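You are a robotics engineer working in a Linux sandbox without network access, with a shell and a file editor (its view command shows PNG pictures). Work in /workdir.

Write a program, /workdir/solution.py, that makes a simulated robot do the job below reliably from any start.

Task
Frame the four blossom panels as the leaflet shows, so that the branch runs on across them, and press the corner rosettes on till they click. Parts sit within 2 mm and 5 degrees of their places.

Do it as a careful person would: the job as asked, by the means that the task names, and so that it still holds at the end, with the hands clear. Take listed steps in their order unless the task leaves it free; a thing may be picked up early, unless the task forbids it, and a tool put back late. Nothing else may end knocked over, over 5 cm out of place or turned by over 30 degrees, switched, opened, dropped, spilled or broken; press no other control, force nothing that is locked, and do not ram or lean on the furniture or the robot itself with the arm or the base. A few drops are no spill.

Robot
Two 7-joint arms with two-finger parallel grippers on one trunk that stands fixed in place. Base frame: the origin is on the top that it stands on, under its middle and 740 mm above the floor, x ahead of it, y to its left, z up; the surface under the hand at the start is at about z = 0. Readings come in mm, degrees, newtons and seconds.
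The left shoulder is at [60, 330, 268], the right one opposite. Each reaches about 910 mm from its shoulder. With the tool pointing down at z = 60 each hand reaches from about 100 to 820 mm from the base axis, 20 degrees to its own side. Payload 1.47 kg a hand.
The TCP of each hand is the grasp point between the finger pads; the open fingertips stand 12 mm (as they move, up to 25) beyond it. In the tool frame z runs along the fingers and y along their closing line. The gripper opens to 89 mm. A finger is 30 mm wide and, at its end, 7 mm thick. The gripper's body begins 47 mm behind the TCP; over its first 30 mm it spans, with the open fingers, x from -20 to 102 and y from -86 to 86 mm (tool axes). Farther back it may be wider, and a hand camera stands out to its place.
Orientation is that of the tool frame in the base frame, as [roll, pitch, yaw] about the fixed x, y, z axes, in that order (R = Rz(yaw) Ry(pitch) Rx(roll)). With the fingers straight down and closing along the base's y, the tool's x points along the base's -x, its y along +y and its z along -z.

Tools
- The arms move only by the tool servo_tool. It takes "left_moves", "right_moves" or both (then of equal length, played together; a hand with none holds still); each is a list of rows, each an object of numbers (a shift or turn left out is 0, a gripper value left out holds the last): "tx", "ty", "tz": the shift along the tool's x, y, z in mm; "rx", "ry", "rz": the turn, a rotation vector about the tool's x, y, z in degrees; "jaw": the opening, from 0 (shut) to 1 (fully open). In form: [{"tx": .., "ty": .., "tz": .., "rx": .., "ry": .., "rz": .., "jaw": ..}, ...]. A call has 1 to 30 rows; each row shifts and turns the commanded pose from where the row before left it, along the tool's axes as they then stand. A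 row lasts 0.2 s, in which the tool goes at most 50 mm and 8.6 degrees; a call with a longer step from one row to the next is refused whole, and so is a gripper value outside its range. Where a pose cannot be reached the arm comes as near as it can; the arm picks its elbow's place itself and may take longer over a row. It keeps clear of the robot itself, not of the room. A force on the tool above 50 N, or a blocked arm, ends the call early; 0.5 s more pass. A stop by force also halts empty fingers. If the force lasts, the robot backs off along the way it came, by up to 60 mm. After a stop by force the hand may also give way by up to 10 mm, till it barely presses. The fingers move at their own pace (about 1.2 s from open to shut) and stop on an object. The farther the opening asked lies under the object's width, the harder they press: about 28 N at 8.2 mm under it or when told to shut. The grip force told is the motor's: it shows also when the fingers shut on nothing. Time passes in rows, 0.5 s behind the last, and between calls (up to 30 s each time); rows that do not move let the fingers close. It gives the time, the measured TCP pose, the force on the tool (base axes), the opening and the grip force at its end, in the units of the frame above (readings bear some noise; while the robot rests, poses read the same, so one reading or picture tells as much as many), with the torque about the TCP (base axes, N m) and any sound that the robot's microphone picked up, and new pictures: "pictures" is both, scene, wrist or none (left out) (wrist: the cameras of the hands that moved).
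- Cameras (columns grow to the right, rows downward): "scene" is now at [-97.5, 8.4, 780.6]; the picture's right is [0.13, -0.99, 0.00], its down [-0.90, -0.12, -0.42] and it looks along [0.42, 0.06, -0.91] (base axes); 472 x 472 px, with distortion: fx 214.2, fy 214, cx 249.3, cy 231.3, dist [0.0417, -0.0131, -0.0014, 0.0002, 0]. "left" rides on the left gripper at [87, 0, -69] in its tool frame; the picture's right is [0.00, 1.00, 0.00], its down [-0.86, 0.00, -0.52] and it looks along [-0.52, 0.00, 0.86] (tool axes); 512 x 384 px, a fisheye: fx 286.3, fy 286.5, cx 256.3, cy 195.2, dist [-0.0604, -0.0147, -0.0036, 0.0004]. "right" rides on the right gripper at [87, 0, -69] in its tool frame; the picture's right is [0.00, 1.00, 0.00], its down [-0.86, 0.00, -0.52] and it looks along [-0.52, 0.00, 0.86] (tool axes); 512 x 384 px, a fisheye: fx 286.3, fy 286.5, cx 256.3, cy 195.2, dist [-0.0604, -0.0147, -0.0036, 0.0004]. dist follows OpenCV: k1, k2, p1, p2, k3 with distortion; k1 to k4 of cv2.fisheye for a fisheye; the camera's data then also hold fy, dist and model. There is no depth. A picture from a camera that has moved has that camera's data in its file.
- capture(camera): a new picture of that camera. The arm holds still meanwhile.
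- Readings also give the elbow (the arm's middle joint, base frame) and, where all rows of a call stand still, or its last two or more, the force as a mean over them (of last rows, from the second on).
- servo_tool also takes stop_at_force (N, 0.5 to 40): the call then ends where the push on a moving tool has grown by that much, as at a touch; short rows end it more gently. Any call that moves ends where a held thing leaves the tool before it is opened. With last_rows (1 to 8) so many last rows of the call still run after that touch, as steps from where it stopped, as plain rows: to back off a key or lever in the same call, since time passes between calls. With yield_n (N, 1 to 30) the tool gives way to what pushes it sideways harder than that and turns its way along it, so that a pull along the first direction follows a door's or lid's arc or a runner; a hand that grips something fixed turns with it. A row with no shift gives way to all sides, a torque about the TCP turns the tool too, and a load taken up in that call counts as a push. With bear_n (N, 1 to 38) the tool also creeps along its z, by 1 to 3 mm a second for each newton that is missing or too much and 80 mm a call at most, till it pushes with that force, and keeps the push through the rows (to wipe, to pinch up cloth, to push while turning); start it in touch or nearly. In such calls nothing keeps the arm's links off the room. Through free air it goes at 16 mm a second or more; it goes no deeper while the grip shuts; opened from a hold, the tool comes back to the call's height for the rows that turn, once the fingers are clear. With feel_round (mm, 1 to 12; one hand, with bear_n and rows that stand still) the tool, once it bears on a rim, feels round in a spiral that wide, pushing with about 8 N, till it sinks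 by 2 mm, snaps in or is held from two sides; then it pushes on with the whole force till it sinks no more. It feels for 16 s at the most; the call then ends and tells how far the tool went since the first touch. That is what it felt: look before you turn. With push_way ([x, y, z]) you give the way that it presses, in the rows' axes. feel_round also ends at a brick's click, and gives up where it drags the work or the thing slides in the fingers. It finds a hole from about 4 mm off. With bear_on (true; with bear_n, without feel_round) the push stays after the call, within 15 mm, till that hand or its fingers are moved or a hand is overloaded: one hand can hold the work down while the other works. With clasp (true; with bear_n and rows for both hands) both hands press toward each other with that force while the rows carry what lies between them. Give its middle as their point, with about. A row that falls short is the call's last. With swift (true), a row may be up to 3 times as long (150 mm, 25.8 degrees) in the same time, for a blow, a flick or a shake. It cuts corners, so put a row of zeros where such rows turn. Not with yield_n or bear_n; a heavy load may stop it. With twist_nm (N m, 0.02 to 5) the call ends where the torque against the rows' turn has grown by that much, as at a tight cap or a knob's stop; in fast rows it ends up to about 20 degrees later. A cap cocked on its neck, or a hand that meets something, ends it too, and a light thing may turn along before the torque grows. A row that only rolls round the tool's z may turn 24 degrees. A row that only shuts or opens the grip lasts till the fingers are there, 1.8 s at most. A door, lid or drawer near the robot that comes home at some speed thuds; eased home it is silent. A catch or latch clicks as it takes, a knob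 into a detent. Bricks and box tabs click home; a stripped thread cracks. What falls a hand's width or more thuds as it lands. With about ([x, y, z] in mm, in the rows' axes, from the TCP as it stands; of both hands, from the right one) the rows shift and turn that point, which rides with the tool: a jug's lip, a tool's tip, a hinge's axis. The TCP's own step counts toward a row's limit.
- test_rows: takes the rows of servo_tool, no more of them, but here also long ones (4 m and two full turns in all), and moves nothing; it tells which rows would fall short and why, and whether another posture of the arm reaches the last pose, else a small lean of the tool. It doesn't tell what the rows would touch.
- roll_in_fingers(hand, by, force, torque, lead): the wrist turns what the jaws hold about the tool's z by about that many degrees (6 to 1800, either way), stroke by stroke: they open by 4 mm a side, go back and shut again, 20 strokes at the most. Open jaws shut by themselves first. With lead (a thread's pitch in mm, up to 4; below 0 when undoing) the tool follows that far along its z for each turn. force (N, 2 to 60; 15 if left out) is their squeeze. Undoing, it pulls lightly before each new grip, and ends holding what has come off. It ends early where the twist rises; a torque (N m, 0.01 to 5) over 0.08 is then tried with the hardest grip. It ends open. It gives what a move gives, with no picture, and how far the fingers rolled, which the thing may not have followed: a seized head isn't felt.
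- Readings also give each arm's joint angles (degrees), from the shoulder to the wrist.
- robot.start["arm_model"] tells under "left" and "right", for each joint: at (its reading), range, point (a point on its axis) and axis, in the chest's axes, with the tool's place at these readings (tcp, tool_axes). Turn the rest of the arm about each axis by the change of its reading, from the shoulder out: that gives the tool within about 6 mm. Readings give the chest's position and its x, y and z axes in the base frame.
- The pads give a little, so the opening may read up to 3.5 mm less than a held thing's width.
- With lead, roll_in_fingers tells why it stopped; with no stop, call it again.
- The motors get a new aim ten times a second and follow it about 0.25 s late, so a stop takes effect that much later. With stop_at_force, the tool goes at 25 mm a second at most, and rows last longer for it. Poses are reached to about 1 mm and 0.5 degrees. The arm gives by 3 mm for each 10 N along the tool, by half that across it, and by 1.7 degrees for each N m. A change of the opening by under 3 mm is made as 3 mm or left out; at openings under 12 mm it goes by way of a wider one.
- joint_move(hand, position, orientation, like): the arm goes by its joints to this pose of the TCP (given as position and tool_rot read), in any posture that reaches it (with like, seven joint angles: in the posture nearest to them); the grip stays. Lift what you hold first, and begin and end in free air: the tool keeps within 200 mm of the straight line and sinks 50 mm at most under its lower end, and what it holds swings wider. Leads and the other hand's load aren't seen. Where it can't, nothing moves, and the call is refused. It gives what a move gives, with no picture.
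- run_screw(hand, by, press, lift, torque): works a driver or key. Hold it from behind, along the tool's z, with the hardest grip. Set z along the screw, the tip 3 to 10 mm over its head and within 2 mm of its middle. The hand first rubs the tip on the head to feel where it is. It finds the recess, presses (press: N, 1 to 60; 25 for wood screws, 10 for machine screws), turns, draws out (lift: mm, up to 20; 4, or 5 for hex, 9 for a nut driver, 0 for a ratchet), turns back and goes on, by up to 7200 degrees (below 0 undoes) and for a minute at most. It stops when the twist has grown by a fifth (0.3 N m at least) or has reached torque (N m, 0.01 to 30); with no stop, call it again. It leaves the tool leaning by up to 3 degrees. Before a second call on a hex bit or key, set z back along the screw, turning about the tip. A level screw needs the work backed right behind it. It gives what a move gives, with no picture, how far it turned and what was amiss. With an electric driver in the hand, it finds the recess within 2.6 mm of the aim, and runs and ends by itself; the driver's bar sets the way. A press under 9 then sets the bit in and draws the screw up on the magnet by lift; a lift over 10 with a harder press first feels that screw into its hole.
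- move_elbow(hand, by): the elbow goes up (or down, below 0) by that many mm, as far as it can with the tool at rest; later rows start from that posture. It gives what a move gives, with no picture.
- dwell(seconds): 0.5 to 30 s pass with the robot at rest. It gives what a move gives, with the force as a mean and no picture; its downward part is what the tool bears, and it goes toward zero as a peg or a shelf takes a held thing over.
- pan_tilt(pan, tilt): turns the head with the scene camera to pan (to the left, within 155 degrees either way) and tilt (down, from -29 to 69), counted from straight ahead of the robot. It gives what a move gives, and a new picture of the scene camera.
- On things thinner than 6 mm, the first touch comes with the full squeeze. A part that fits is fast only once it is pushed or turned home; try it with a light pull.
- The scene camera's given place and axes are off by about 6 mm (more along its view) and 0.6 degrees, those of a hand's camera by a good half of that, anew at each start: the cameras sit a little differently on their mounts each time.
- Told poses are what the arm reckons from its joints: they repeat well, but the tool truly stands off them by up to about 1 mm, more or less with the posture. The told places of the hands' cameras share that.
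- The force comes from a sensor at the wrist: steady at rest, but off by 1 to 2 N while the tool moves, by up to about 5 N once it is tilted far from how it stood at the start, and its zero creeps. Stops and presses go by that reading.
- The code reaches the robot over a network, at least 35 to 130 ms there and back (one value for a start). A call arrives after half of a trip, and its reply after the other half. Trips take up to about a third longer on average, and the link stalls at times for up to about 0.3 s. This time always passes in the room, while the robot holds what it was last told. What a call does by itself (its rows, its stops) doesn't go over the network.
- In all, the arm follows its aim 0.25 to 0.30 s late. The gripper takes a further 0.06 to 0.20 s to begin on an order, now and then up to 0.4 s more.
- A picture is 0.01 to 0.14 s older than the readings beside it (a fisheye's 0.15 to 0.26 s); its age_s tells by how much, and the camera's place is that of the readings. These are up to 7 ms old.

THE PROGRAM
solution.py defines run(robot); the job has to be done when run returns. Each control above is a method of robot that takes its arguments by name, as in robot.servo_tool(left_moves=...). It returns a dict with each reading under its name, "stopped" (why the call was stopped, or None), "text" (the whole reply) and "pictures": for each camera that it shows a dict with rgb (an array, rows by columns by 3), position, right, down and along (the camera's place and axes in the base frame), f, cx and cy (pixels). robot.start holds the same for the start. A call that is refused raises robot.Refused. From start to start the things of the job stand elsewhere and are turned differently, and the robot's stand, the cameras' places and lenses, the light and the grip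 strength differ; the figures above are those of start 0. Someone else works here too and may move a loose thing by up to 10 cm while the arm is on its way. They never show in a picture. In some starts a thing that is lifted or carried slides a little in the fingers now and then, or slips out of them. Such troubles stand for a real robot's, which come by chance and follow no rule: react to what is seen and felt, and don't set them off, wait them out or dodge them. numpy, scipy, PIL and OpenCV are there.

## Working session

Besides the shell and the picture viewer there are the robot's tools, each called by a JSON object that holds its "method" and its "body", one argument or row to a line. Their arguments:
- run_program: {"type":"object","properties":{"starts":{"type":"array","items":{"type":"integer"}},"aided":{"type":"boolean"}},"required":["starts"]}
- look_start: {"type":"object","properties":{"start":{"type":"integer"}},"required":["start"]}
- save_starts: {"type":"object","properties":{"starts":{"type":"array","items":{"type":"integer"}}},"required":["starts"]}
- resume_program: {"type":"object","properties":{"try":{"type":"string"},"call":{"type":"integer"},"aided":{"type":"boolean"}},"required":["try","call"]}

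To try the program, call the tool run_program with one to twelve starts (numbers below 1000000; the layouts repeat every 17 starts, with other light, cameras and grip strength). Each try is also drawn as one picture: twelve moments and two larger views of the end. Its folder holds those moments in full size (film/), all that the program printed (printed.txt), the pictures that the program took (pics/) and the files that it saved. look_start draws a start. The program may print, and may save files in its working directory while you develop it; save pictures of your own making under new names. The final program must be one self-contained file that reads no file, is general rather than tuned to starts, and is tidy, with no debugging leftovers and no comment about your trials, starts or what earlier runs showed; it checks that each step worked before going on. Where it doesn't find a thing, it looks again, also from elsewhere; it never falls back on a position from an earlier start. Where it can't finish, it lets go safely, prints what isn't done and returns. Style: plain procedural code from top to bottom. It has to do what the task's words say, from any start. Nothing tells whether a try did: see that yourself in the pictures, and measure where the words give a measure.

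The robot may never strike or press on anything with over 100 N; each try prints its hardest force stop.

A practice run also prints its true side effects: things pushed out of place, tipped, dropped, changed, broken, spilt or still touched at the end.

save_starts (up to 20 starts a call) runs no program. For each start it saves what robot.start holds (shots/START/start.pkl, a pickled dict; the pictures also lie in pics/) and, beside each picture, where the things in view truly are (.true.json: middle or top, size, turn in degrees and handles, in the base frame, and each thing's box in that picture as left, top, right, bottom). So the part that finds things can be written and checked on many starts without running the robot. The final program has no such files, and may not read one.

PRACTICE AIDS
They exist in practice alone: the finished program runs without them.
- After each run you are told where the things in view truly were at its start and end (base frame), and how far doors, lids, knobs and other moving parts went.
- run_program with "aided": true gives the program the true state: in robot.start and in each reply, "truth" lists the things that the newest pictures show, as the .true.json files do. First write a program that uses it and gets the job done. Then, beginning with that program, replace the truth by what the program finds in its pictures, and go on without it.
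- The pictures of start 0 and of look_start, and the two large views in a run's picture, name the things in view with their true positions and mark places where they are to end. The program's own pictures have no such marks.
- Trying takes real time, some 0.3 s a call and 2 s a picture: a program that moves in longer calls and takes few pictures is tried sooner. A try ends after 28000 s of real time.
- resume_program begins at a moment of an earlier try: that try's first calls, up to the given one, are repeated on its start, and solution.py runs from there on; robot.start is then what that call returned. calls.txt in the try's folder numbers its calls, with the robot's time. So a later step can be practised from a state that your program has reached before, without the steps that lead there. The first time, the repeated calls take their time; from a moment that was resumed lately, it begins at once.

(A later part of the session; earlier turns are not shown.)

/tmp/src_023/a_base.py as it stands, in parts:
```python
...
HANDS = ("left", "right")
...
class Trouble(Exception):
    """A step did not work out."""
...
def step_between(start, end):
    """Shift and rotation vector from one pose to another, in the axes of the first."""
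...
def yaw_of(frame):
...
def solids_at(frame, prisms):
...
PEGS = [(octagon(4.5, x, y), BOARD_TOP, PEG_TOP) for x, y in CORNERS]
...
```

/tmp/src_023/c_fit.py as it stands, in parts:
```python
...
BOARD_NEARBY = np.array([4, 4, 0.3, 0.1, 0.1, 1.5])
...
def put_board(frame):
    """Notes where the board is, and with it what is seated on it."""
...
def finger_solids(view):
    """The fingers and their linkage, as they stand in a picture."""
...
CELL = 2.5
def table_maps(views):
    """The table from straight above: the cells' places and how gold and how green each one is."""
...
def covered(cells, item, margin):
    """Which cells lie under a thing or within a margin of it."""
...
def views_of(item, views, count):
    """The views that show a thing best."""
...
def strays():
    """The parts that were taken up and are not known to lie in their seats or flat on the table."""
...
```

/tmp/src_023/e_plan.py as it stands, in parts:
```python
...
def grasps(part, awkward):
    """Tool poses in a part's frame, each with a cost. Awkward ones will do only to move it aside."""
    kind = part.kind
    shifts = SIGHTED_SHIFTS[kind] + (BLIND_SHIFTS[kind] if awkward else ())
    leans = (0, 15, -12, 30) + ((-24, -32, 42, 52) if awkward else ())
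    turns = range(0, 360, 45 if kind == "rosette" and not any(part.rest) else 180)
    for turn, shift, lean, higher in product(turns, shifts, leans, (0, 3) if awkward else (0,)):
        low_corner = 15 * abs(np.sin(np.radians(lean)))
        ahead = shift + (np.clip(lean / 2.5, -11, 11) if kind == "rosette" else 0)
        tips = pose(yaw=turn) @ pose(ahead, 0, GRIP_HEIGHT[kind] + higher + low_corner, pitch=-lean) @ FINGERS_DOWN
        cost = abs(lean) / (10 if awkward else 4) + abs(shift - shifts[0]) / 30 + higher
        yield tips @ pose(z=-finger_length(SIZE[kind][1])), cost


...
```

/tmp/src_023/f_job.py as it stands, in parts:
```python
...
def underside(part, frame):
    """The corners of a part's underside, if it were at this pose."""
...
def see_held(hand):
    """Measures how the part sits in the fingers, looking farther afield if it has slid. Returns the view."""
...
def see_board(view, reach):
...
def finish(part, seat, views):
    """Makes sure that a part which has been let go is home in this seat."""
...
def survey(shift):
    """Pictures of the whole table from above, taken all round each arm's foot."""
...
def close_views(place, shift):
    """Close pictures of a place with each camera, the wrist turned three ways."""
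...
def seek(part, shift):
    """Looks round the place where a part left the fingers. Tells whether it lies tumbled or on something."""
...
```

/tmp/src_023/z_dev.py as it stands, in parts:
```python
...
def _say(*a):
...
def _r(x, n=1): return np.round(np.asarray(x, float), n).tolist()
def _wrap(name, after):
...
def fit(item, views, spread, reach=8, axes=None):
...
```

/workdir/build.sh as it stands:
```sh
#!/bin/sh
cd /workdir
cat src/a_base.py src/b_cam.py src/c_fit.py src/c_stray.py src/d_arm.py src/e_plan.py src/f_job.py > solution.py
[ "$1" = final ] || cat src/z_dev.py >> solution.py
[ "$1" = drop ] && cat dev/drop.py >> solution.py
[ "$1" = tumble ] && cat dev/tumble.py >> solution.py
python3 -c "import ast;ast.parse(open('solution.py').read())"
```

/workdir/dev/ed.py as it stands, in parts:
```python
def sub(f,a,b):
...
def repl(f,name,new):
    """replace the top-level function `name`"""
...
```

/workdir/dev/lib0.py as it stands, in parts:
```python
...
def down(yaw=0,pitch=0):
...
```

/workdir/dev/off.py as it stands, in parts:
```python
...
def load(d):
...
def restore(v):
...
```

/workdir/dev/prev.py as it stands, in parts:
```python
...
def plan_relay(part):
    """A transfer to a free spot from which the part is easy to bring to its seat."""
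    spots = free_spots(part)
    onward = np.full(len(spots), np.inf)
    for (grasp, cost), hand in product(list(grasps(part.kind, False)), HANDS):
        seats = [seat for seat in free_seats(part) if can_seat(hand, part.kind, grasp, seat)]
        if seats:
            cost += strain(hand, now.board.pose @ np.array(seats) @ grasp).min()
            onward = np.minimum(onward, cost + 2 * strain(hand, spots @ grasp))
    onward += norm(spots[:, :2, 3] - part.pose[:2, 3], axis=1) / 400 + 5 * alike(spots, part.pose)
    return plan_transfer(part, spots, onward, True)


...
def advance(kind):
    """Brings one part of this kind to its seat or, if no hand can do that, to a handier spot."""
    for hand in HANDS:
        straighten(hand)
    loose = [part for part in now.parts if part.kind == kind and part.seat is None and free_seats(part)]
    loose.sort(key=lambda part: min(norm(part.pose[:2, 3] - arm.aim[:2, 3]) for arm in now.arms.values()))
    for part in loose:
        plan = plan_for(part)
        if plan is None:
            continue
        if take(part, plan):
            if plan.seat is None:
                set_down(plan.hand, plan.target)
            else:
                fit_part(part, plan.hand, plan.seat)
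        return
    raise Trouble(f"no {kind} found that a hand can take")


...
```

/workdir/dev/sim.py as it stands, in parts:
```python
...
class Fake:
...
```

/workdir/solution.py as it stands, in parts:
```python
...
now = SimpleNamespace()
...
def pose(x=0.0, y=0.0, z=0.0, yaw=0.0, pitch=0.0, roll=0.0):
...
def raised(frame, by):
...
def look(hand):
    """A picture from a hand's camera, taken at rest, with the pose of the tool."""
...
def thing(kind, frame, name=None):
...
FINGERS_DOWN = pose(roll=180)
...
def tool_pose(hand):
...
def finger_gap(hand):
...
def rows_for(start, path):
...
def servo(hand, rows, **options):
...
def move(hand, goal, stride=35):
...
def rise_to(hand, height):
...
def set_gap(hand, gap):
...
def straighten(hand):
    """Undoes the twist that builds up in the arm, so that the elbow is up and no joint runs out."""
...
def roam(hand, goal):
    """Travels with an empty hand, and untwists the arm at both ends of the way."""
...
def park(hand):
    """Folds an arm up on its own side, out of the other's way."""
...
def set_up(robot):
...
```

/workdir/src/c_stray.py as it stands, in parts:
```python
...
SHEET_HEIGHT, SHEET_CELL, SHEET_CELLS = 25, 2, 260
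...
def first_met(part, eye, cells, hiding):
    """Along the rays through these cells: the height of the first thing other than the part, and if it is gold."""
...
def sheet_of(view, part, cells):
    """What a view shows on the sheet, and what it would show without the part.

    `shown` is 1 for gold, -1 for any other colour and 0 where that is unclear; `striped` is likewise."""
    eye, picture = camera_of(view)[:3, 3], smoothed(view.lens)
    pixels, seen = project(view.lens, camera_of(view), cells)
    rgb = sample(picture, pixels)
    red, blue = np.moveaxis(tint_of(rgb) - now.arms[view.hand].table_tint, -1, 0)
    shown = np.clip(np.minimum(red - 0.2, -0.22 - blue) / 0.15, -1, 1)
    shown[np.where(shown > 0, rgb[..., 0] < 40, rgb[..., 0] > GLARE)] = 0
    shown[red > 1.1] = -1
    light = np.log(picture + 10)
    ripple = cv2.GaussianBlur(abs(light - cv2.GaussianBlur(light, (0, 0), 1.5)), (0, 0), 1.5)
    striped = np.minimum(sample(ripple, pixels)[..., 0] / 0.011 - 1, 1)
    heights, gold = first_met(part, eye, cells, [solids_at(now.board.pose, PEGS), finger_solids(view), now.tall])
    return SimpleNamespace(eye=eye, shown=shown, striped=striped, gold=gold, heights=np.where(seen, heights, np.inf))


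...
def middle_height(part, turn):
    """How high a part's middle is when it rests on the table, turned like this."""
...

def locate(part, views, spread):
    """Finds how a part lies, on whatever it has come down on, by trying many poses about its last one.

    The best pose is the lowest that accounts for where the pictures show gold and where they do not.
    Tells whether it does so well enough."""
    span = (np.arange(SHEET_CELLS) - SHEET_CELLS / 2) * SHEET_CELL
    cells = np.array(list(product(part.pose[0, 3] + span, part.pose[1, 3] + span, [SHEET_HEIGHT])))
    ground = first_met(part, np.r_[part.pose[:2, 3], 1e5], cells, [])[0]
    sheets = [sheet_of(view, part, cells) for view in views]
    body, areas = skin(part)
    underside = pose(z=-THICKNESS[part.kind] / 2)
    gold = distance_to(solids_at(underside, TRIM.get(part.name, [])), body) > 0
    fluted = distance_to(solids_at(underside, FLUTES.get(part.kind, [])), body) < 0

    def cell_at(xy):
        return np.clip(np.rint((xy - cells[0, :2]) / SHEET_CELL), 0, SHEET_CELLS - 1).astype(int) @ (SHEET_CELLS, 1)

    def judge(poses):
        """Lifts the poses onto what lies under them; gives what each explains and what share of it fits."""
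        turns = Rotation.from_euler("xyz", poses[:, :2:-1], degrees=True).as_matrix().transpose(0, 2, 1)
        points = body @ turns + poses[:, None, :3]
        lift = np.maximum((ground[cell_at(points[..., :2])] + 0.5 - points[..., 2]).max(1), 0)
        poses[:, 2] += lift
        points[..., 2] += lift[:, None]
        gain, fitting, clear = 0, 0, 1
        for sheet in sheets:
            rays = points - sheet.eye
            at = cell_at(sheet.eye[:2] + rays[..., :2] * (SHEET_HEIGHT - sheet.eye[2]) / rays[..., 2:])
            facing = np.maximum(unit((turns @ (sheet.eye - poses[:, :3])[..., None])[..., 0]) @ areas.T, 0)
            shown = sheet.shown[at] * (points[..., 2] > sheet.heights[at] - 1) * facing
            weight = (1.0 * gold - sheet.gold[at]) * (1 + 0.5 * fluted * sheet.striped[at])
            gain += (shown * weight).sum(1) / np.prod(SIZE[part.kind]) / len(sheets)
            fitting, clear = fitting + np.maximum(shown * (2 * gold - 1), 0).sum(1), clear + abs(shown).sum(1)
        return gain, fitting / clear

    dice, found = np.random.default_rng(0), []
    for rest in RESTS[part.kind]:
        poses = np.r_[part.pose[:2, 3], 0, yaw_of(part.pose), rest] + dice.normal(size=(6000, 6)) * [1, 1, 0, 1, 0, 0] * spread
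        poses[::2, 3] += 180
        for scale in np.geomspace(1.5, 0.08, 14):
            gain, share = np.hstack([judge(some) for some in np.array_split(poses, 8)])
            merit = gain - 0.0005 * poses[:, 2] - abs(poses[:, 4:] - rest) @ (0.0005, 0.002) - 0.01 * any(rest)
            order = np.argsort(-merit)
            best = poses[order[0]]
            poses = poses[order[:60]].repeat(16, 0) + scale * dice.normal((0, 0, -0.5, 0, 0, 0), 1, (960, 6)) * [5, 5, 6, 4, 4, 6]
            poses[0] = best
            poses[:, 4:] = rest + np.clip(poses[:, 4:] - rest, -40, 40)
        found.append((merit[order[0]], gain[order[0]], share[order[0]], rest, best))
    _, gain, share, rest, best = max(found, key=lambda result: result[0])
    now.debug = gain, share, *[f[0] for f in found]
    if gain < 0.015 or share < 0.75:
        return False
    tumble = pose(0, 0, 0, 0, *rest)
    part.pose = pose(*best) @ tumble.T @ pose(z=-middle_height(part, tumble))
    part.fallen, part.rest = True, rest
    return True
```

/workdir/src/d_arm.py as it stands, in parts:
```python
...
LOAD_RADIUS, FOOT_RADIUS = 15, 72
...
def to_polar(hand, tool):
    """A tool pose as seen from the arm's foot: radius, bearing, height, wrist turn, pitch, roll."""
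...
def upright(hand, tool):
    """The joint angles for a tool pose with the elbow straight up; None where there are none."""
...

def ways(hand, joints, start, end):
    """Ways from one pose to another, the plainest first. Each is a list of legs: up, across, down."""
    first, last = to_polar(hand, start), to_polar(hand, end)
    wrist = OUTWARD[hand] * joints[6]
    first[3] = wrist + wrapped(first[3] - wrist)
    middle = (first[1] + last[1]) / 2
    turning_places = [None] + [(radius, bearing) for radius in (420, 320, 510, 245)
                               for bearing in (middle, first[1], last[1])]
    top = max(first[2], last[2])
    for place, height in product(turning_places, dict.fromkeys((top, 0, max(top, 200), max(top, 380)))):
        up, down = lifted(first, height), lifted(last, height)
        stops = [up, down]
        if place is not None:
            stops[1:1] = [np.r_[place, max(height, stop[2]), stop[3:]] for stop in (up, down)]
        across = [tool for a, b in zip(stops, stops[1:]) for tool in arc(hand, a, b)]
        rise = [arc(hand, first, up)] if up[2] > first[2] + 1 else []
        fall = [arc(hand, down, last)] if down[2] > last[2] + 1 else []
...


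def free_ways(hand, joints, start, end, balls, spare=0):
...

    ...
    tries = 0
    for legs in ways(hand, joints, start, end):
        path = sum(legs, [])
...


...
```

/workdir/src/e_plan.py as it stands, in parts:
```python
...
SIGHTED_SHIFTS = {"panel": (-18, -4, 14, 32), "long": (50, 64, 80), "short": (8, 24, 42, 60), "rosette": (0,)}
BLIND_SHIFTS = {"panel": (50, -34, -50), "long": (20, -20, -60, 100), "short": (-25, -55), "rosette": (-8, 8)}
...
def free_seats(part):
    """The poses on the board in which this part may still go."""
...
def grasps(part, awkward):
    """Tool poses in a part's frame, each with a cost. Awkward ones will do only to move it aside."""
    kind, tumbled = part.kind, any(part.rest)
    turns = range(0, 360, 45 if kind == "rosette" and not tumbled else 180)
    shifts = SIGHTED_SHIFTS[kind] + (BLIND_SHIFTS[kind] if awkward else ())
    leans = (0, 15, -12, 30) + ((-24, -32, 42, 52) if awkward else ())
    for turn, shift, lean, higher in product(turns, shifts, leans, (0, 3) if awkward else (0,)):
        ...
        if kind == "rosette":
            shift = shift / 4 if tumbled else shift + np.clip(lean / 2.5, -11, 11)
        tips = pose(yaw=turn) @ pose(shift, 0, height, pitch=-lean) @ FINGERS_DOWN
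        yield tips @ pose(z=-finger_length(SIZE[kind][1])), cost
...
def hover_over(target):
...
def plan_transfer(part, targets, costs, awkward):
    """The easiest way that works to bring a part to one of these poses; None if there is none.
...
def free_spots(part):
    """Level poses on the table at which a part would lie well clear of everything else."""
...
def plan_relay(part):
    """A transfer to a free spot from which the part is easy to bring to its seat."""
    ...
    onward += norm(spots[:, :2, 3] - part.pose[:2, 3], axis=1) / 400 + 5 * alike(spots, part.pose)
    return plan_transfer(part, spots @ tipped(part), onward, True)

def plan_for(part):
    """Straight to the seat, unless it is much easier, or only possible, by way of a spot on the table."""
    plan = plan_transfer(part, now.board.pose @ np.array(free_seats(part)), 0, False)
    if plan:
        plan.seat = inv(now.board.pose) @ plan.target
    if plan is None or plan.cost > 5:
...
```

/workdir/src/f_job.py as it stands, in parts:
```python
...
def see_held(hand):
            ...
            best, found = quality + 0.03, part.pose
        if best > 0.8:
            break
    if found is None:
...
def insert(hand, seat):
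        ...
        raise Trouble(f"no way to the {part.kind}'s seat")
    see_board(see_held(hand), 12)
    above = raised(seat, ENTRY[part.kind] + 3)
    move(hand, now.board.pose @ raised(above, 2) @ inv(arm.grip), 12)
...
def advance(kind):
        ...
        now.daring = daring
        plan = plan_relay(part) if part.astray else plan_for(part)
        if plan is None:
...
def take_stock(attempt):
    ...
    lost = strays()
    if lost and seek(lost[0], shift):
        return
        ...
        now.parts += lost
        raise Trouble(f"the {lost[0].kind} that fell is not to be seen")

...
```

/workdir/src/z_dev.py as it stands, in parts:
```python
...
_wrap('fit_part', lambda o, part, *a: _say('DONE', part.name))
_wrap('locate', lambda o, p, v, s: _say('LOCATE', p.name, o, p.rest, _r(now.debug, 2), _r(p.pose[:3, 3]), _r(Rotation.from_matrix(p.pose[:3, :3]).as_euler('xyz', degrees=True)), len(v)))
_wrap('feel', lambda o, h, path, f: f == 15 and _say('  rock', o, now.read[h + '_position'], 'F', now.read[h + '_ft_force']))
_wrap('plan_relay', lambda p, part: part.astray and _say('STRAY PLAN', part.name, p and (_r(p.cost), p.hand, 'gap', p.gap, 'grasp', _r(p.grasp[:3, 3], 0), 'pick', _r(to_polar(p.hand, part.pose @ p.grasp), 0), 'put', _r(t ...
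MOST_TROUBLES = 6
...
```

```bash
cd /workdir; awk '$1>=800 && $1<=905' runs/026_start146/log.txt | grep -v -E "TEST|elbow" | cut -c1-190
```

```text
  800 v89    fit long q1.00 [0.0, 0.1, 0.2, -0.0, 0.1, -0.2]
  805 v90    fit long q1.00 [-0.0, -0.0, -0.6, -0.0, -0.5, 0.0]
  805 v90    fit board q0.97 [0.0, 1.1, 0.5, -0.0, 0.0, 0.0]
  807 v91    fit long q1.00 [0.1, -0.0, 0.3, -0.0, 0.0, 0.0]
  807 v91    fit board q0.94 [0.1, 0.3, 0.5, -0.0, 0.0, -0.0]
  808 v91   line_up [0.19, -0.04, -0.56, -0.16, 0.21, -0.01]
  812 v91   lower 18.5 False [430.3, 239.1, 61.9] F [1.0, 0.5, 2.4] 
  815 v91   rock False [429.1, 240.4, 52.5] F [1.8, -1.2, -1.2]
  816 v92    fit long q1.00 [-0.0, -0.2, 0.4, -0.0, 0.2, 0.1]
  816 v92    fit board q0.89 [0.3, -0.8, 0.4, -0.0, 0.0, 0.2]
  816 v92   off_seat long [0.7, 5.5] [0.5, 0.6, 4.8, -0.2, 0.3, 0.1]
  819 v93    fit board q0.96 [-0.0, -0.5, 0.4, 0.0, 0.0, -0.2]
  819 v93    fit long q1.00 [0.7, 0.0, 0.1, 0.0, -0.1, 0.2]
  819 v93   off_seat long [0.7, 0.5] [0.7, 0.0, 0.1, 0.0, -0.1, 0.2]
  819 v93 DONE long
  819 v93 PLAN long [599.0, 355.0] ('direct', 0.1, 'left', 'gap', 39, 'shift', 50.0, 'pick', [576.0, -1.0, 36.0, -41.0, 0.0], 'put', [533.0, -25.0, 49.0, 65.0, -0.0])
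  826 v94    fit long q1.00 [-0.5, -0.7, -0.1, 0.0, 0.0, -0.2]
  833 v94   lower 40.0 False [635.1, 321.9, 35.5] F [0.3, -0.2, -0.3] 
  835 v94   grip left
  837 v95    fit long q1.00 [-0.2, -0.1, 0.3, 0.0, 0.1, 0.1]
  842 v96    fit long q0.84 [1.1, -0.5, -2.6, -0.1, -5.0, -0.3]
  842 v96    fit board q0.97 [0.8, 6.2, 0.5, -0.0, 0.0, 1.7]
  844 v97    fit long q0.81 [0.2, 0.3, -1.0, -0.0, -0.8, -0.3]
  844 v97    fit board q0.95 [1.5, 4.7, 0.1, -0.0, 0.0, 2.1]
  848 v97   line_up [-0.81, 0.34, -0.04, 0.19, 0.06, 0.01]
  851 v97   lower 18.5 True [553.1, 102.6, 72.3] F [-0.4, 1.5, 0.4] 
  852 v98    fit long q0.79 [0.2, -0.2, -0.8, 0.0, -0.8, 0.2]
  852 v98    fit board q0.92 [1.7, 7.0, 0.1, 0.0, 0.0, 3.3]
  852 v98   off_seat long [14.0, 27.9] [-2.4, 5.6, 25.6, -0.3, -0.9, -3.3]
  854 v99    fit long q0.97 [0.8, 1.0, -4.8, 0.1, -2.2, -0.4]
  854 v99    fit board q0.92 [0.3, 1.2, 0.1, -0.0, 0.0, 0.0]
  856 v99   line_up [-0.09, -0.26, 0.73, -0.06, 0.38, -0.08]
  858 v99   lower 18.5 True [561.4, 99.6, 77.5] F [-0.8, 1.0, -0.2] 
  859 v100    fit long q0.91 [-0.1, 0.0, -0.3, 0.1, -0.0, -0.1]
  859 v100    fit board q0.93 [0.6, 7.2, 0.1, -0.0, -0.0, 3.3]
  859 v100   off_seat long [13.9, 30.3] [-4.6, 5.2, 29.2, -0.1, 0.4, -3.4]
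  861 v101    fit long q1.00 [-0.0, -0.0, -0.0, 0.1, -0.1, 0.2]
  861 v101    fit board q0.92 [0.4, 0.3, -0.1, 0.0, -0.0, 0.1]
  865 v101   line_up [-0.21, -0.52, -0.02, 0.13, 0.03, 0.3]
  869 v101   lower 18.5 False [565.6, 102.6, 60.9] F [0.9, 0.0, -1.2] 
  872 v101   rock False [566.1, 102.3, 54.6] F [-0.6, 2.2, -0.7]
  873 v102    fit long q0.94 [0.1, -0.1, -0.2, 0.1, -0.2, 0.1]
  873 v102    fit board q0.93 [-0.0, -0.2, 0.0, -0.0, -0.0, -0.2]
  873 v102   off_seat long [1.3, 5.9] [1.0, -0.9, 5.9, 0.0, 0.0, 0.2]
  876 v103    fit board q0.97 [-0.3, 0.1, -0.3, 0.1, -0.0, 0.1]
  876 v103    fit long q0.95 [2.0, -0.4, 1.1, 0.0, 0.0, -0.1]
  876 v103   off_seat long [2.0, 1.3] [2.0, -0.4, 1.1, 0.0, 0.0, -0.1]
  876 v103 DONE long
  876 v103 PLAN short [648.0, 436.0] ('direct', 0.2, 'left', 'gap', 39, 'shift', 8.0, 'pick', [601.0, 10.0, 36.0, -63.0, 0.0], 'put', [456.0, -45.0, 48.0, 5.0, -0.0])
  884 v104    fit short q1.00 [-0.4, -1.1, -0.1, 0.0, -0.0, -0.2]
  892 v104   lower 40.0 False [651.0, 429.3, 34.5] F [0.5, 0.1, -0.4] 
  893 v104   grip left
  896 v105    fit short q1.00 [-0.1, -0.0, 0.3, 0.0, 0.0, -0.2]
  901 v106    fit short q1.00 [0.1, 0.0, -2.7, -0.0, -1.0, 0.1]
  901 v106    fit board q1.00 [-1.2, -0.2, -0.0, 0.0, -0.0, 0.1]
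  903 v107    fit short q1.00 [0.1, 0.0, 0.0, -0.0, -0.0, 0.0]
  903 v107    fit board q1.00 [0.6, -0.2, -0.2, 0.0, -0.1, -0.1]
  905 v107   line_up [0.14, -0.25, -0.26, -0.15, 0.01, -0.14]
```

```bash
cd /workdir; export PYTHONPATH=dev:$PYTHONPATH; cat > dev/flip.py <<'E'
def _truth(h, near):
    v = look(h)
    T = [t for t in now.read['truth'] if 'rosette' in t['name']]
    return min(T, key=lambda t: norm(np.array(t['centre'][:2]) - near)) if T else None
def _run(robot):
    set_up(robot); h = 'right'; arm = now.arms[h]
    now.board = thing('board', pose(3000, 0))
    park('left'); set_gap(h, 45)
    P = np.array([446., -286.]); YAW = -70.; n = 0
    variants = [(-12, -2, 0), (-12, -2, 45), (-24, -5, 0), (-24, -5, 45), (-12, -2, 28), (-32, -9, 0), (0, 0, 48)]
    def tool(xy, lean, ahead, low): return pose(*xy, yaw=YAW) @ pose(ahead, 0, low + 15 * abs(np.sin(np.radians(lean))), pitch=-lean) @ FINGERS_DOWN @ pose(z=-25.2)
    roam(h, raised(tool(P, 0, 0, 2), 70))
    for i in range(60):
        move(h, raised(tool(P, 0, 0, 2), 90)); straighten(h)
        t = _truth(h, P)
        _say('   ->', t and (t['tilt'], t['centre']))
        if t is None: break
        P = np.array(t['centre'][:2])
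        lean, ahead, speed = variants[n % len(variants)] if t['tilt'] > 120 else (-32, -11, 0)
        n += t['tilt'] > 120
        _say('TRY from', t['tilt'], lean, ahead, speed)
        try:
            set_gap(h, 42); g = tool(P, lean, ahead, 1.5)
            move(h, raised(g, 30)); move(h, g, 10); set_gap(h, 0)
            _say('   gap', finger_gap(h))
            if finger_gap(h) < 15: set_gap(h, 45); rise_to(h, 90); continue
            move(h, raised(g, 40), 15)
            put = tool(np.array([470., -270.]) + speed * np.array([.34, -.94]), 67, 0, 2.5)
            move(h, raised(put, 40)); move(h, put, 8)
            back = pose(-.34 * speed, .94 * speed)
            if speed:
                path = [back @ put, back @ back @ put, raised(back @ back @ back @ put, 10)]
                rows = rows_for(arm.aim, path); rows[1]['jaw'] = 0.5
                servo(h, rows); arm.aim = path[-1]
                if now.read['stopped']: arm.aim = tool_pose(h)
            else:
                set_gap(h, 40); move(h, arm.aim @ pose(z=-30), 10)
            rise_to(h, 100); P = np.array([470., -270.])
        except Trouble:
            set_gap(h, 45); rise_to(h, 100)
        if n >= 28: break
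E
./build.sh; cat dev/flip.py >> solution.py
```

```text
(no output)
```

{"method": "run_program", "body": {
  "starts": [126],
  "aided": true
}}

```text
start 126: the program ran to its end; ended at 1060 s after 687 calls; force stops 0; side effects: none; picture: runs/027_start126/film.png
truly, at the start (base frame, mm): frame back board middle [236.0, -114.0, 20.0], turned 153.0 degrees; white blossom panel middle [668.0, -325.0, 9.0], turned 80.0 degrees; pink blossom panel middle [253.0, -321.0, 9.0], turned -80.0 degrees; red blossom panel middle [458.0, -376.0, 9.0], turned 76.0 degrees; blue blossom panel middle [190.0, -489.0, 9.0], turned 166.0 degrees; long gilt moulding middle [389.0, 90.0, 10.0], turned -8.0 degrees; short gilt moulding middle [357.0, 235.0, 10.0], turned -2.0 degrees; long gilt moulding middle [388.0, 160.0, 10.0], turned 4.0 degrees; short gilt moulding middle [274.0, 385.0, 10.0], turned -134.0 degrees; corner rosette middle [446.0, -286.0, 8.0], turned 33.0 degrees; corner rosette middle [294.0, -480.0, 8.0], turned 82.0 degrees; corner rosette middle [271.0, -403.0, 8.0], turned -9.0 degrees; corner rosette middle [263.0, -543.0, 8.0], turned -142.0 degrees; leaflet middle [659.0, 16.0, 133.0], turned -90.0 degrees
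truly, at the end (base frame, mm): frame back board middle [227.0, -84.0, 20.0], turned 166.0 degrees; white blossom panel middle [668.0, -325.0, 9.0], turned 80.0 degrees; pink blossom panel middle [253.0, -321.0, 9.0], turned -80.0 degrees; red blossom panel middle [458.0, -376.0, 9.0], turned 76.0 degrees; blue blossom panel middle [190.0, -489.0, 9.0], turned 166.0 degrees; long gilt moulding middle [389.0, 90.0, 10.0], turned -8.0 degrees; short gilt moulding middle [357.0, 235.0, 10.0], turned -2.0 degrees; long gilt moulding middle [388.0, 160.0, 10.0], turned 4.0 degrees; short gilt moulding middle [274.0, 385.0, 10.0], turned -134.0 degrees; corner rosette middle [461.0, -245.0, 12.0], turned 1.0 degrees; corner rosette middle [294.0, -480.0, 8.0], turned 82.0 degrees; corner rosette middle [271.0, -403.0, 8.0], turned -9.0 degrees; corner rosette middle [263.0, -543.0, 8.0], turned -142.0 degrees; leaflet middle [659.0, 16.0, 133.0], turned -90.0 degrees
 1060 v55 END cpu 3 {'panel': 0, 'long': 0, 'short': 0, 'rosette': 0}
```

```bash
cd /workdir; grep -v elbow runs/027_start126/log.txt | cut -c1-130 | awk '{$1="";$2=""; printf "%s", $0; if(/->/) print ""}' | head -70
```

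```text
  -> (0, [446.0, -286.0, 8.0])
  TRY from 0 -32 -11 0  grip right  gap 25.0  -> (159, [464.0, -256.0, 8.0])
  TRY from 159 -12 -2 0  grip right  gap 25.0  -> (180, [475.0, -278.0, 8.0])
  TRY from 180 -12 -2 45  grip right  gap 25.0  -> (87, [464.0, -249.0, 12.0])
  TRY from 87 -32 -11 0  grip right  gap 14.8  -> (87, [463.0, -246.0, 12.0])
  TRY from 87 -32 -11 0  grip right  gap 14.8  -> (87, [463.0, -246.0, 12.0])
  TRY from 87 -32 -11 0  grip right  gap 14.8  -> (87, [463.0, -246.0, 12.0])
  TRY from 87 -32 -11 0  grip right  gap 14.8  -> (87, [463.0, -246.0, 12.0])
  TRY from 87 -32 -11 0  grip right  gap 14.8  -> (87, [463.0, -246.0, 12.0])
  TRY from 87 -32 -11 0  grip right  gap 14.8  -> (87, [463.0, -246.0, 12.0])
  TRY from 87 -32 -11 0  grip right  gap 15.2  -> (87, [469.0, -267.0, 12.0])
  TRY from 87 -32 -11 0  grip right  gap 14.8  -> (87, [469.0, -267.0, 12.0])
  TRY from 87 -32 -11 0  grip right  gap 15.2  -> (159, [483.0, -262.0, 8.0])
  TRY from 159 -24 -5 0  grip right  gap 27.3  -> (87, [468.0, -267.0, 12.0])
  TRY from 87 -32 -11 0  grip right  gap 25.7  -> (0, [468.0, -268.0, 8.0])
  TRY from 0 -32 -11 0  grip right  gap 26.1  -> (90, [467.0, -273.0, 12.0])
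  TRY from 90 -32 -11 0  grip right  gap 25.7  -> (159, [467.0, -267.0, 8.0])
  TRY from 159 -24 -5 45  grip right  gap 26.9  -> (0, [459.0, -225.0, 8.0])
  TRY from 0 -32 -11 0  grip right  gap 25.7  -> (159, [468.0, -256.0, 8.0])
  TRY from 159 -12 -2 28  grip right  gap 24.6  -> (159, [466.0, -265.0, 8.0])
  TRY from 159 -32 -9 0  grip right  gap 25.0  -> (0, [466.0, -258.0, 8.0])
  TRY from 0 -32 -11 0  grip right  gap 25.0  -> (159, [463.0, -255.0, 8.0])
  TRY from 159 0 0 48  grip right  gap 24.6  -> (159, [463.0, -258.0, 8.0])
  TRY from 159 -12 -2 0  grip right  gap 26.5  -> (87, [467.0, -265.0, 12.0])
  TRY from 87 -32 -11 0  grip right  gap 25.7  -> (0, [473.0, -272.0, 8.0])
  TRY from 0 -32 -11 0  grip right  gap 25.7  -> (87, [470.0, -270.0, 12.0])
  TRY from 87 -32 -11 0  grip right  gap 24.6  -> (159, [469.0, -262.0, 8.0])
  TRY from 159 -12 -2 45  grip right  gap 25.7  -> (0, [461.0, -224.0, 8.0])
  TRY from 0 -32 -11 0  grip right  gap 25.0  -> (159, [455.0, -251.0, 8.0])
  TRY from 159 -24 -5 0  grip right  gap 24.6  -> (159, [477.0, -289.0, 8.0])
  TRY from 159 -24 -5 45  grip right  gap 25.0  -> (0, [456.0, -233.0, 8.0])
  TRY from 0 -32 -11 0  grip right  gap 24.6  -> (159, [463.0, -248.0, 8.0])
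  TRY from 159 -12 -2 28  grip right  gap 25.0  -> (0, [462.0, -247.0, 8.0])
  TRY from 0 -32 -11 0  grip right  gap 24.6  -> (159, [467.0, -254.0, 8.0])
  TRY from 159 -32 -9 0  grip right  gap 25.0  -> (159, [478.0, -286.0, 8.0])
  TRY from 159 0 0 48  grip right  gap 26.9  -> (159, [462.0, -252.0, 8.0])
  TRY from 159 -12 -2 0  grip right  gap 26.9  -> (159, [476.0, -277.0, 8.0])
  TRY from 159 -12 -2 45  grip right  gap 25.0  -> (159, [454.0, -248.0, 8.0])
  TRY from 159 -24 -5 0  grip right  gap 26.1  -> (87, [468.0, -266.0, 12.0])
  TRY from 87 -32 -11 0  grip right  gap 26.1  -> (0, [467.0, -271.0, 8.0])
  TRY from 0 -32 -11 0  grip right  gap 26.1  -> (159, [468.0, -258.0, 8.0])
  TRY from 159 -24 -5 45  grip right  gap 26.1  -> (159, [480.0, -268.0, 8.0])
  TRY from 159 -12 -2 28  grip right  gap 27.3  -> (159, [467.0, -262.0, 8.0])
  TRY from 159 -32 -9 0  grip right  gap 25.0  -> (0, [468.0, -250.0, 8.0])
  TRY from 0 -32 -11 0  grip right  gap 25.0  -> (159, [466.0, -253.0, 8.0])
  TRY from 159 0 0 48  grip right  gap 25.0  -> (159, [464.0, -250.0, 8.0])
  TRY from 159 -12 -2 0  grip right  gap 25.0  -> (159, [478.0, -290.0, 8.0])
  TRY from 159 -12 -2 45  grip right  gap 25.0  -> (159, [456.0, -241.0, 8.0])
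  TRY from 159 -24 -5 0  grip right  gap 25.0  -> (159, [477.0, -289.0, 8.0])
  TRY from 159 -24 -5 45  grip right  gap 25.0  -> (0, [464.0, -252.0, 8.0])
  TRY from 0 -32 -11 0  grip right  gap 25.0  -> (87, [472.0, -267.0, 12.0])
  TRY from 87 -32 -11 0  grip right  gap 25.0  -> (159, [467.0, -264.0, 8.0])
  TRY from 159 -12 -2 28  grip right  gap 25.0  -> (87, [466.0, -259.0, 12.0])
  TRY from 87 -32 -11 0  grip right  gap 25.0  -> (0, [468.0, -267.0, 8.0])
  TRY from 0 -32 -11 0  grip right  gap 24.6  -> (159, [467.0, -255.0, 8.0])
  TRY from 159 -32 -9 0  grip right  gap 25.0  -> (159, [468.0, -285.0, 8.0])
  TRY from 159 0 0 48  grip right  gap 26.9  END cpu 3 {'panel': 0, 'long': 0, 'short': 0, 'rosette': 0}
```

```bash
cd /workdir; export PYTHONPATH=dev:$PYTHONPATH; cp -r src /tmp/src_026; cat > /tmp/e.py <<'E'
from ed import *
# --- ways: low first with a load
sub('d_arm.py','''def ways(hand, joints, start, end):
    """Ways from one pose to another, the plainest first. Each is a list of legs: up, across, down."""''',
'''def ways(hand, joints, start, end, loaded):
    """Ways from one pose to another, each a list of legs: up, across, down.

    The plainest come first, but a load is rather carried round a thing than over it."""''')
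sub('d_arm.py','''    for place, height in product(turning_places, dict.fromkeys((top, 0, max(top, 200), max(top, 380)))):
''','''    choices = product(turning_places, dict.fromkeys((top, 0, max(top, 200), max(top, 380))))
    for place, height in sorted(choices, key=lambda choice: loaded * max(choice[1], top)):
''')
sub('d_arm.py','for legs in ways(hand, joints, start, end):','for legs in ways(hand, joints, start, end, LOAD_RADIUS in balls[:, 3]):')
# --- grasps and righting
sub('e_plan.py','''    kind, tumbled = part.kind, any(part.rest)
    turns = range(0, 360, 45 if kind == "rosette" and not tumbled else 180)
    shifts = SIGHTED_SHIFTS[kind] + (BLIND_SHIFTS[kind] if awkward else ())
''','''    kind = part.kind
    turns = range(0, 360, 45 if kind == "rosette" and not any(part.rest) else 180)
    shifts = SIGHTED_SHIFTS[kind] + (BLIND_SHIFTS[kind] if awkward else ())
''')
sub('e_plan.py','''            shift = shift / 4 if tumbled else shift + np.clip(lean / 2.5, -11, 11)
''','''            shift = np.clip(shift * (abs(lean) < 20) + lean / 2.5, -11, 11)
''')
repl('e_plan.py','tipped','''def plan_righting(part):
    """A transfer after which a tumbled part is let go turned back so far that it may tip upright.

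    Where there is no room for that even when daring, the part is only moved into the open."""
    pitch, roll = part.rest
    tumble, turn = pose(pitch=pitch, roll=roll), pose(pitch=-0.62 * pitch, roll=-np.clip(roll, -57, 57))
    tipped = raised(turn, middle_height(part, turn @ tumble) + 2) @ pose(z=-middle_height(part, tumble))
    spots, found = free_spots(part), part.pose
    costs = norm(spots[:, :2, 3] - found[:2, 3], axis=1) / 400
    yaws = range(0, 360, 45) if part.kind == "rosette" and pitch > 90 else [0]
    for targets, yaw in product([spots @ tipped, spots][:1 + bool(now.daring)], yaws):
        part.pose = found @ pose(yaw=yaw)
        plan = plan_transfer(part, targets, costs, True)
        if plan:
            return plan
    return None
''')
sub('e_plan.py','return plan_transfer(part, spots @ tipped(part), onward, True)','return plan_transfer(part, spots, onward, True)')
sub('e_plan.py','''    """Straight to the seat, unless it is much easier, or only possible, by way of a spot on the table."""
''','''    """Straight to the seat, unless it is much easier, or only possible, by way of a spot on the table."""
    if part.astray:
        return plan_righting(part) if any(part.rest) else plan_relay(part)
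''')
sub('f_job.py','plan = plan_relay(part) if part.astray else plan_for(part)','plan = plan_for(part)')
# --- locating
sub('c_stray.py','[solids_at(now.board.pose, PEGS), finger_solids(view), now.tall])','hiding)')
sub('c_stray.py','''    heights, gold = first_met(part, eye, cells, hiding)''','''    hiding = solids_at(now.board.pose, PEGS), finger_solids(view), now.tall - (0, 0, 0, 6)
    heights, gold = first_met(part, eye, cells, hiding)''')
sub('c_stray.py','''def locate(part, views, spread):
    """Finds how a part lies, on whatever it has come down on, by trying many poses about its last one.

    The best pose is the lowest that accounts for where the pictures show gold and where they do not.
    Tells whether it does so well enough."""
    span = (np.arange(SHEET_CELLS) - SHEET_CELLS / 2) * SHEET_CELL
    cells = np.array(list(product(part.pose[0, 3] + span, part.pose[1, 3] + span, [SHEET_HEIGHT])))
    ground = first_met(part, np.r_[part.pose[:2, 3], 1e5], cells, [])[0]
''','''def locate(part, place, views, spread, least):
    """Finds how a part lies, on whatever it has come down on, by trying many poses about a place.

    The best pose is the lowest that accounts for where the pictures show gold and where they do not.
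    Returns how much it accounts for; if that is less than `least`, 0, and the part is left as it was."""
    span = (np.arange(SHEET_CELLS) - SHEET_CELLS / 2) * SHEET_CELL
    cells = np.array(list(product(place[0, 3] + span, place[1, 3] + span, [SHEET_HEIGHT])))
    ground = first_met(part, np.r_[place[:2, 3], 1e5], cells, [])[0]
''')
sub('c_stray.py','''        lift = np.maximum((ground[cell_at(points[..., :2])] + 0.5 - points[..., 2]).max(1), 0)
''','''        sunk = (ground[cell_at(points[..., :2])] + 0.5 - points[..., 2]).max(1)
        lift = np.clip(0, sunk, sunk + 12)
''')
sub('c_stray.py','"""Lifts the poses onto what lies under them;','"""Sets the poses onto what lies under them;')
sub('c_stray.py','np.r_[part.pose[:2, 3], 0, yaw_of(part.pose), rest] +','np.r_[place[:2, 3], 0, yaw_of(place), rest] +')
sub('c_stray.py','''    if gain < 0.015 or share < 0.75:
        return False
''','''    if gain < least or share < 0.75:
        return 0
''')
sub('c_stray.py','''    part.fallen, part.rest = True, rest
    return True
''','''    part.fallen, part.rest = True, rest
    if part.kind == "rosette" and any(rest):
        part.pose = pose(*best[:2], part.pose[2, 3] * (part.pose[2, 3] > 5), best[3])
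    return gain


def stray_gold(part, views):
    """The place on the table where most gold shows that no other thing accounts for; None if none does."""
    cells, gold, _ = table_maps(views)
    for other in now.parts + [now.board]:
        gold[covered(cells, other, 10) & (other is not part)] = 0
    gold = cv2.GaussianBlur(gold, (0, 0), 8 / CELL)
    return pose(*cells.reshape(-1, 3)[gold.argmax(), :2], yaw=yaw_of(part.pose)) if gold.max() > 0.25 else None
''')
repl('f_job.py','seek','''def seek(part, place, shift, least):
    """Looks round a place for a part that lies astray. Returns how plainly it shows; 0 if not at all."""
    views = close_views(place, shift)
    put_board(pose(*now.board.pose[:2, 3], yaw=yaw_of(now.board.pose)))
    fit(now.board, views, BOARD_NEARBY, 12)
    evidence = locate(part, place, views, 55 + 3 * abs(shift), least)
    seats = [seat for seat in free_seats(part) if norm((now.board.pose @ seat - part.pose)[:3, 3]) < 8]
    if evidence and seats and not any(part.rest):
        with suppress(Trouble):
            finish(part, seats[0], views_of(part, views, 3))
    return evidence


def find_stray(part, shift):
    """Finds a part near where it left the fingers or else farther off. Tells whether it lies flat on the table."""
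    evidence = seek(part, part.pose, shift, 0.015)
    if part.astray and evidence < 0.25:
        place = stray_gold(part, survey(shift))
        if place is not None:
            evidence += seek(part, place, shift, max(evidence, 0.015))
    if not evidence:
        raise Trouble(f"the {part.kind} that fell is not to be seen")
    return not any(part.rest) and underside(part, part.pose)[:, 2].max() < 7
''')
sub('f_job.py','if lost and seek(lost[0], shift):','if lost and not find_stray(lost[0], shift):')
sub('f_job.py','''        raise Trouble(f"the {lost[0].kind} that fell is not to be seen")''','''        raise Trouble(f"the {lost[0].kind} that fell is not made out")''')
# --- a part that has slid
sub('f_job.py','        if best > 0.8:\n','        if best > 0.93:\n')
sub('f_job.py','''    see_board(see_held(hand), 12)
    above =''','''    for _ in range(3):
        grip = arm.grip
        see_board(see_held(hand), 12)
        if norm(step_between(grip, arm.grip)[3:]) < 2 or part.kind == "rosette":
            break
        move(hand, hover_over(now.board.pose @ seat) @ inv(arm.grip), 12)
    above =''')
sub('z_dev.py',"lambda o, p, v, s: _say('LOCATE', p.name, o, p.rest,","lambda o, p, pl, v, s, l: _say('LOCATE', p.name, _r(o, 2), p.rest,")
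sub('z_dev.py',"_wrap('plan_relay', lambda p, part: part.astray and","_wrap('stray_gold', lambda o, *a: _say('GOLD', o is not None and _r(o[:2, 3])))\n_wrap('plan_for', lambda p, part: part.astray and")
E
python3 /tmp/e.py; ./build.sh final; cat dev/loc.py | head -40; cat dev/all.sh; grep -n "def " dev/sim.py 2>/dev/null | head -30; ls dev
```

```text
# usage: loc.py GLOB : re-runs locate on saved cases and compares with the truth
from off import *
def case(f):
    D=pickle.load(open(f,'rb')); set_up(SimpleNamespace(start=D['start']))
    for h in HANDS: now.arms[h].table_tint=D['tints'][h]
    views=[mkview(v) for v in D['views']]; restore(views[-1]); p=strays()[0]
    fit(now.board,views,BOARD_NEARBY,12); known=[q for q in now.parts if q is not p]
    T={tuple(t['centre']):t for v in views for t in v.read.get('truth',[]) if short(t['name'])==p.name}
    T=[t for t in T.values() if all(norm(np.array(t['centre'][:2])-q.pose[:2,3])>7 or q.name!=p.name for q in known)]
    return p,views,min(T,key=lambda t:norm(np.array(t['centre'][:2])-p.pose[:2,3])) if T else None
if __name__=='__main__':
  for f in sorted(f for g in sys.argv[1:] for f in glob.glob('dev/cases/%s*'%g)):
    p,views,t=case(f); p.rest=(0,0); t0=time.time(); ok=locate(p,views,55); P=p.pose@pose(z=THICKNESS[p.kind]/2)@pose(0,0,0,0,*p.rest); c=carried(P,[0,0,{'rosette':2,'panel':1.4}.get(p.kind,0)])
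    tilt=np.degrees(np.arccos(P[2,2]))
    s='%s %s %s %.0fs'%(f[10:-4],'ok' if ok else 'NO',np.round(now.debug,2),time.time()-t0)
    if t: s+=' err %s tilt %.0f true %s z0 %.0f %s'%((c-t['centre']).round(),tilt,t['tilt'],t['foot_top_z'][0],'<<<' if abs(tilt-t['tilt'])>45 else '')
    print(s,flush=True)
(python3 dev/sim.py 0 1 2 3 4 5 6 7 8 > /tmp/a.txt 2>&1 &  python3 dev/sim.py 9 10 11 12 13 14 15 16 > /tmp/b.txt 2>&1; wait); cat /tmp/a.txt /tmp/b.txt
4:def jit(s): return pickle.load(open(f'/workdir/shots/{s%17}/start.pkl','rb'))
7:    def __init__(s,st): s.start=st; s.q={h:np.array(st[h+'_joint angles'],float) for h in HANDS}; s.gap={h:89. for h in HANDS}; s.t=0; s.aim={}; s.bad=0
8:    def reply(s):
14:    def servo_tool(s,**k):
24:    def test_rows(s,**k): return dict(text='ok')
25:    def joint_move(s,hand,position,orientation,like):
27:    def move_elbow(s,hand,by):
38:def setup(s,rng=None):
51:def patch():
58:    def take(part,plan):
a.png
all.sh
b.png
cal.py
cam.py
cases
col.py
drop.py
ed.py
ev.py
flip.py
lc.py
lg.sh
lib0.py
loc.py
m2.py
mkcases.py
mont.py
obs.pkl
off.py
prev.py
scene0.png
scene1.png
sim.py
survey.py
t.py
t1.py
t2.py
t3.py
t4.py
t5.py
t6.py
t7.py
t8.py
truth.py
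tumble.py
v.py
w.py
```

```bash
cd /workdir; export PYTHONPATH=dev:$PYTHONPATH; sed -i 's/ok=locate(p,views,55)/ok=locate(p,p.pose,views,55,0.015)/' dev/loc.py; sed -n 10,24p dev/sim.py; sed -n 51,90p dev/sim.py; cat > /tmp/t.py <<'E'
from off import *
import sim
for run,i in (('026_start145',87),('022_start121',None),('026_start147',107)):
    V=load('runs/'+run)
    if i is None: i=[int(l.split()[1][1:]) for l in open('runs/'+run+'/log.txt') if 'LOCATE ros' in l][0]
    views=V[i-5:i+1]; restore(V[i]); p=strays()[0]; fit(now.board,views,BOARD_NEARBY,12)
    t=time.time(); print(run,i,locate(p,p.pose,views,55,0.015),p.rest,p.pose[:3,3],np.round(now.debug,2),time.time()-t)
    if not any(p.rest): continue
    st=dict(V[i].read); st['arm_model']=now.robot.start['arm_model']; r=sim.Fake(st) if hasattr(sim,'Fake') else None
    now.robot=r; now.read=V[i].read
    for h in HANDS: now.arms[h].aim=tool_pose(h)
    for d in (0,7):
        now.daring=d; t=time.time(); pl=plan_righting(p)
        print(d,pl and (pl.hand,pl.cost,pl.gap,pl.grasp[:3,3],to_polar(pl.hand,p.pose@pl.grasp),to_polar(pl.hand,pl.target@pl.grasp)),time.time()-t)
        if pl: break
E
sed -n 5,7p dev/sim.py | cut -c1-60
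```

```text
        for h in HANDS:
            T=s.aim.get(h,now.arms[h].aim); r[h+'_position']=T[:3,3].copy(); r[h+'_tool_rot']=Rotation.from_matrix(T[:3,:3]).as_euler('xyz',degrees=True)
            r[h+'_joint angles']=s.q[h]; r[h+'_finger_gap']=s.gap[h]; r[h+'_ft_force']=[0,0,0]
        return r
    def servo_tool(s,**k):
        h=[h for h in HANDS if h+'_moves' in k][0]; T=s.aim.get(h,now.arms[h].aim)
        for r in k[h+'_moves']:
            T=T@from_step(np.array([r.get(n,0.) for n in ('tx','ty','tz','rx','ry','rz')])); s.t+=.2
            tr=joints_along(h,s.q[h],[T])
            if tr is None: s.bad+=1; LOG.append(("bad",h,s.q[h].round(),0,to_polar(h,T).round(),[0],"bad")) if s.bad==1 else 0
            else: s.q[h]=tr[0]
            if 'jaw' in r: s.gap[h]=r['jaw']*89 if r['jaw']>0 or not s.closing else s.closing
        s.aim[h]=T; s.t+=.5
        return s.reply()
    def test_rows(s,**k): return dict(text='ok')
def patch():
    S.look=lambda h: SimpleNamespace(hand=h,tool=tool_pose(h),gap=finger_gap(h))
    S.fit=lambda *a,**k: 1.0
    S.fit_loose=lambda *a,**k: 1.0; S.visible_edges=lambda *a:(np.ones(30),)
    S.name_panel=lambda *a: 1.0
    S.find_board=S.find_parts=S.calibrate=lambda *a: None
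    tk=S.take
    def take(part,plan):
        now.robot.closing=SIZE[part.kind][1]
        a,b=to_polar(plan.hand,part.pose@plan.grasp),to_polar(plan.hand,plan.target@plan.grasp)
        LOG.append((part.name,part.pose[:2,3].round(),plan.hand,plan.gap,a[:5].round(),b[:5].round(),'relay' if plan.target[2,3]<5 else ''))
        if len(LOG)>30: raise KeyError('loop')
        r=tk(part,plan); now.robot.closing=0
        if not r: LOG[-1]=LOG[-1][:-1]+(LOG[-1][-1]+" REDO "+str(joint_angles(plan.hand).round()),)
        return r
    S.take=take
    pr=S.press; S.press=lambda p,f:(p[2],pr(p,f)[1])
    S.off_seat=lambda *a:(0,0)
if __name__=='__main__':
    patch()
    for s in map(int,sys.argv[1:]):
        R=setup(s); LOG.clear(); t=time.time(); msg=''
        try:
            for h in HANDS: rise_to(h,330)
            nv=len(survey(0)),len(close_views(now.board.pose,0))
            for kind,count in COUNT.items():
                while len(seated(kind))<count: advance(kind)
        except (Trouble,KeyError) as e: msg='FAIL %r'%e
        print(s,nv,'cpu %.0f sim %.0f bad %d'%(time.time()-t,R.t,R.bad),msg)
        for l in LOG[:8 if 'loop' in msg else 30] + (LOG[-2:] if 'loop' in msg else []):
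            if l[-1] or abs(l[4][4])>5 or max(l[4][0],l[5][0])>640: print('    ',*l)
class Fake:
    Refused=RuntimeError
    def __init__(s,st): s.start=st; s.q={h:np.array(st[h+'_j
```

```bash
cd /workdir; export PYTHONPATH=dev:$PYTHONPATH; python3 - <<'E'
s=open('/workdir/dev/sim.py').read()
s=s.replace("            if 'jaw' in r:","            if now.arms[h].load is not None and now.arms[h].grip is not None: s.top=max(getattr(s,'top',0),(T@now.arms[h].grip)[2,3]); s.high=getattr(s,'high',0)+((T@now.arms[h].grip)[2,3]>75)\n            if 'jaw' in r:")
s=s.replace("R.t,R.bad),msg)","R.t,R.bad),'top %.0f high rows %d'%(R.top,R.high),msg)")
open('/workdir/dev/sim.py','w').write(s)
E
sh dev/all.sh | grep -E "cpu|Error|REDO"; python3 /tmp/t.py
```

```text
0 (10, 6) cpu 4 sim 467 bad 0 top 58 high rows 0 
1 (10, 6) cpu 3 sim 460 bad 0 top 58 high rows 0 
2 (10, 6) cpu 57 sim 496 bad 0 top 58 high rows 0 
3 (10, 6) cpu 3 sim 467 bad 0 top 58 high rows 0 
4 (10, 6) cpu 11 sim 499 bad 0 top 58 high rows 0 
5 (10, 6) cpu 8 sim 495 bad 0 top 58 high rows 0 
6 (10, 6) cpu 3 sim 476 bad 0 top 58 high rows 0 
7 (10, 6) cpu 3 sim 486 bad 0 top 58 high rows 0 
8 (10, 6) cpu 4 sim 509 bad 0 top 58 high rows 0 
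9 (9, 6) cpu 3 sim 470 bad 0 top 58 high rows 0 
10 (7, 6) cpu 8 sim 468 bad 0 top 58 high rows 0 
11 (10, 6) cpu 7 sim 517 bad 0 top 58 high rows 0 
12 (10, 6) cpu 3 sim 446 bad 0 top 58 high rows 0 
13 (10, 6) cpu 3 sim 460 bad 0 top 58 high rows 0 
14 (7, 6) cpu 6 sim 458 bad 0 top 58 high rows 0 
15 (10, 6) cpu 2 sim 448 bad 0 top 58 high rows 0 
16 (10, 6) cpu 6 sim 542 bad 0 top 166 high rows 11 
026_start145 87 0.8074957777583018 (160, 0) [268.27 110.57   0.  ] [0.81 0.97 0.69 0.69 0.79] 11.783546686172485
0 None 2.3520584106445312
7 ('right', np.float64(1.5559622153528379), 32, array([ 8. , -0. , 27.2]), array([479.97,  64.32,  27.2 ,  23.66,   0.  ,  -0.  ]), array([383.22,  56.89,  27.2 ,  32.84,   0.  ,  -0.  ])) 3.0268666744232178
022_start121 125 0.8757094240617278 (160, 0) [ 285.24 -227.66    0.  ] [0.88 0.97 0.77 0.69 0.85] 11.726954698562622
0 None 53.43982768058777
7 ('right', np.float64(1.5617597757928405), 39, array([ 0. ,  0. , 27.2]), array([247.31,  24.45,  27.2 ,  67.15,   0.  ,  -0.  ]), array([368.22,  24.89,  27.2 , -84.38,   0.  ,  -0.  ])) 76.05948734283447
026_start147 107 0.07478327801347645 (160, 0) [ 407.93 -166.69   31.2 ] [ 0.07  0.9  -0.   -0.02  0.04] 15.358216524124146
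0 None 60.377524614334106
7 ('right', np.float64(5.431345182013039), 39, array([-8.44, -0.  , 32.77]), array([392.61,  25.14,  63.96,   0.66,  12.  ,  -0.  ]), array([341.07,   4.75,  32.77,  85.25,  12.  ,  -0.  ])) 70.31125044822693
```

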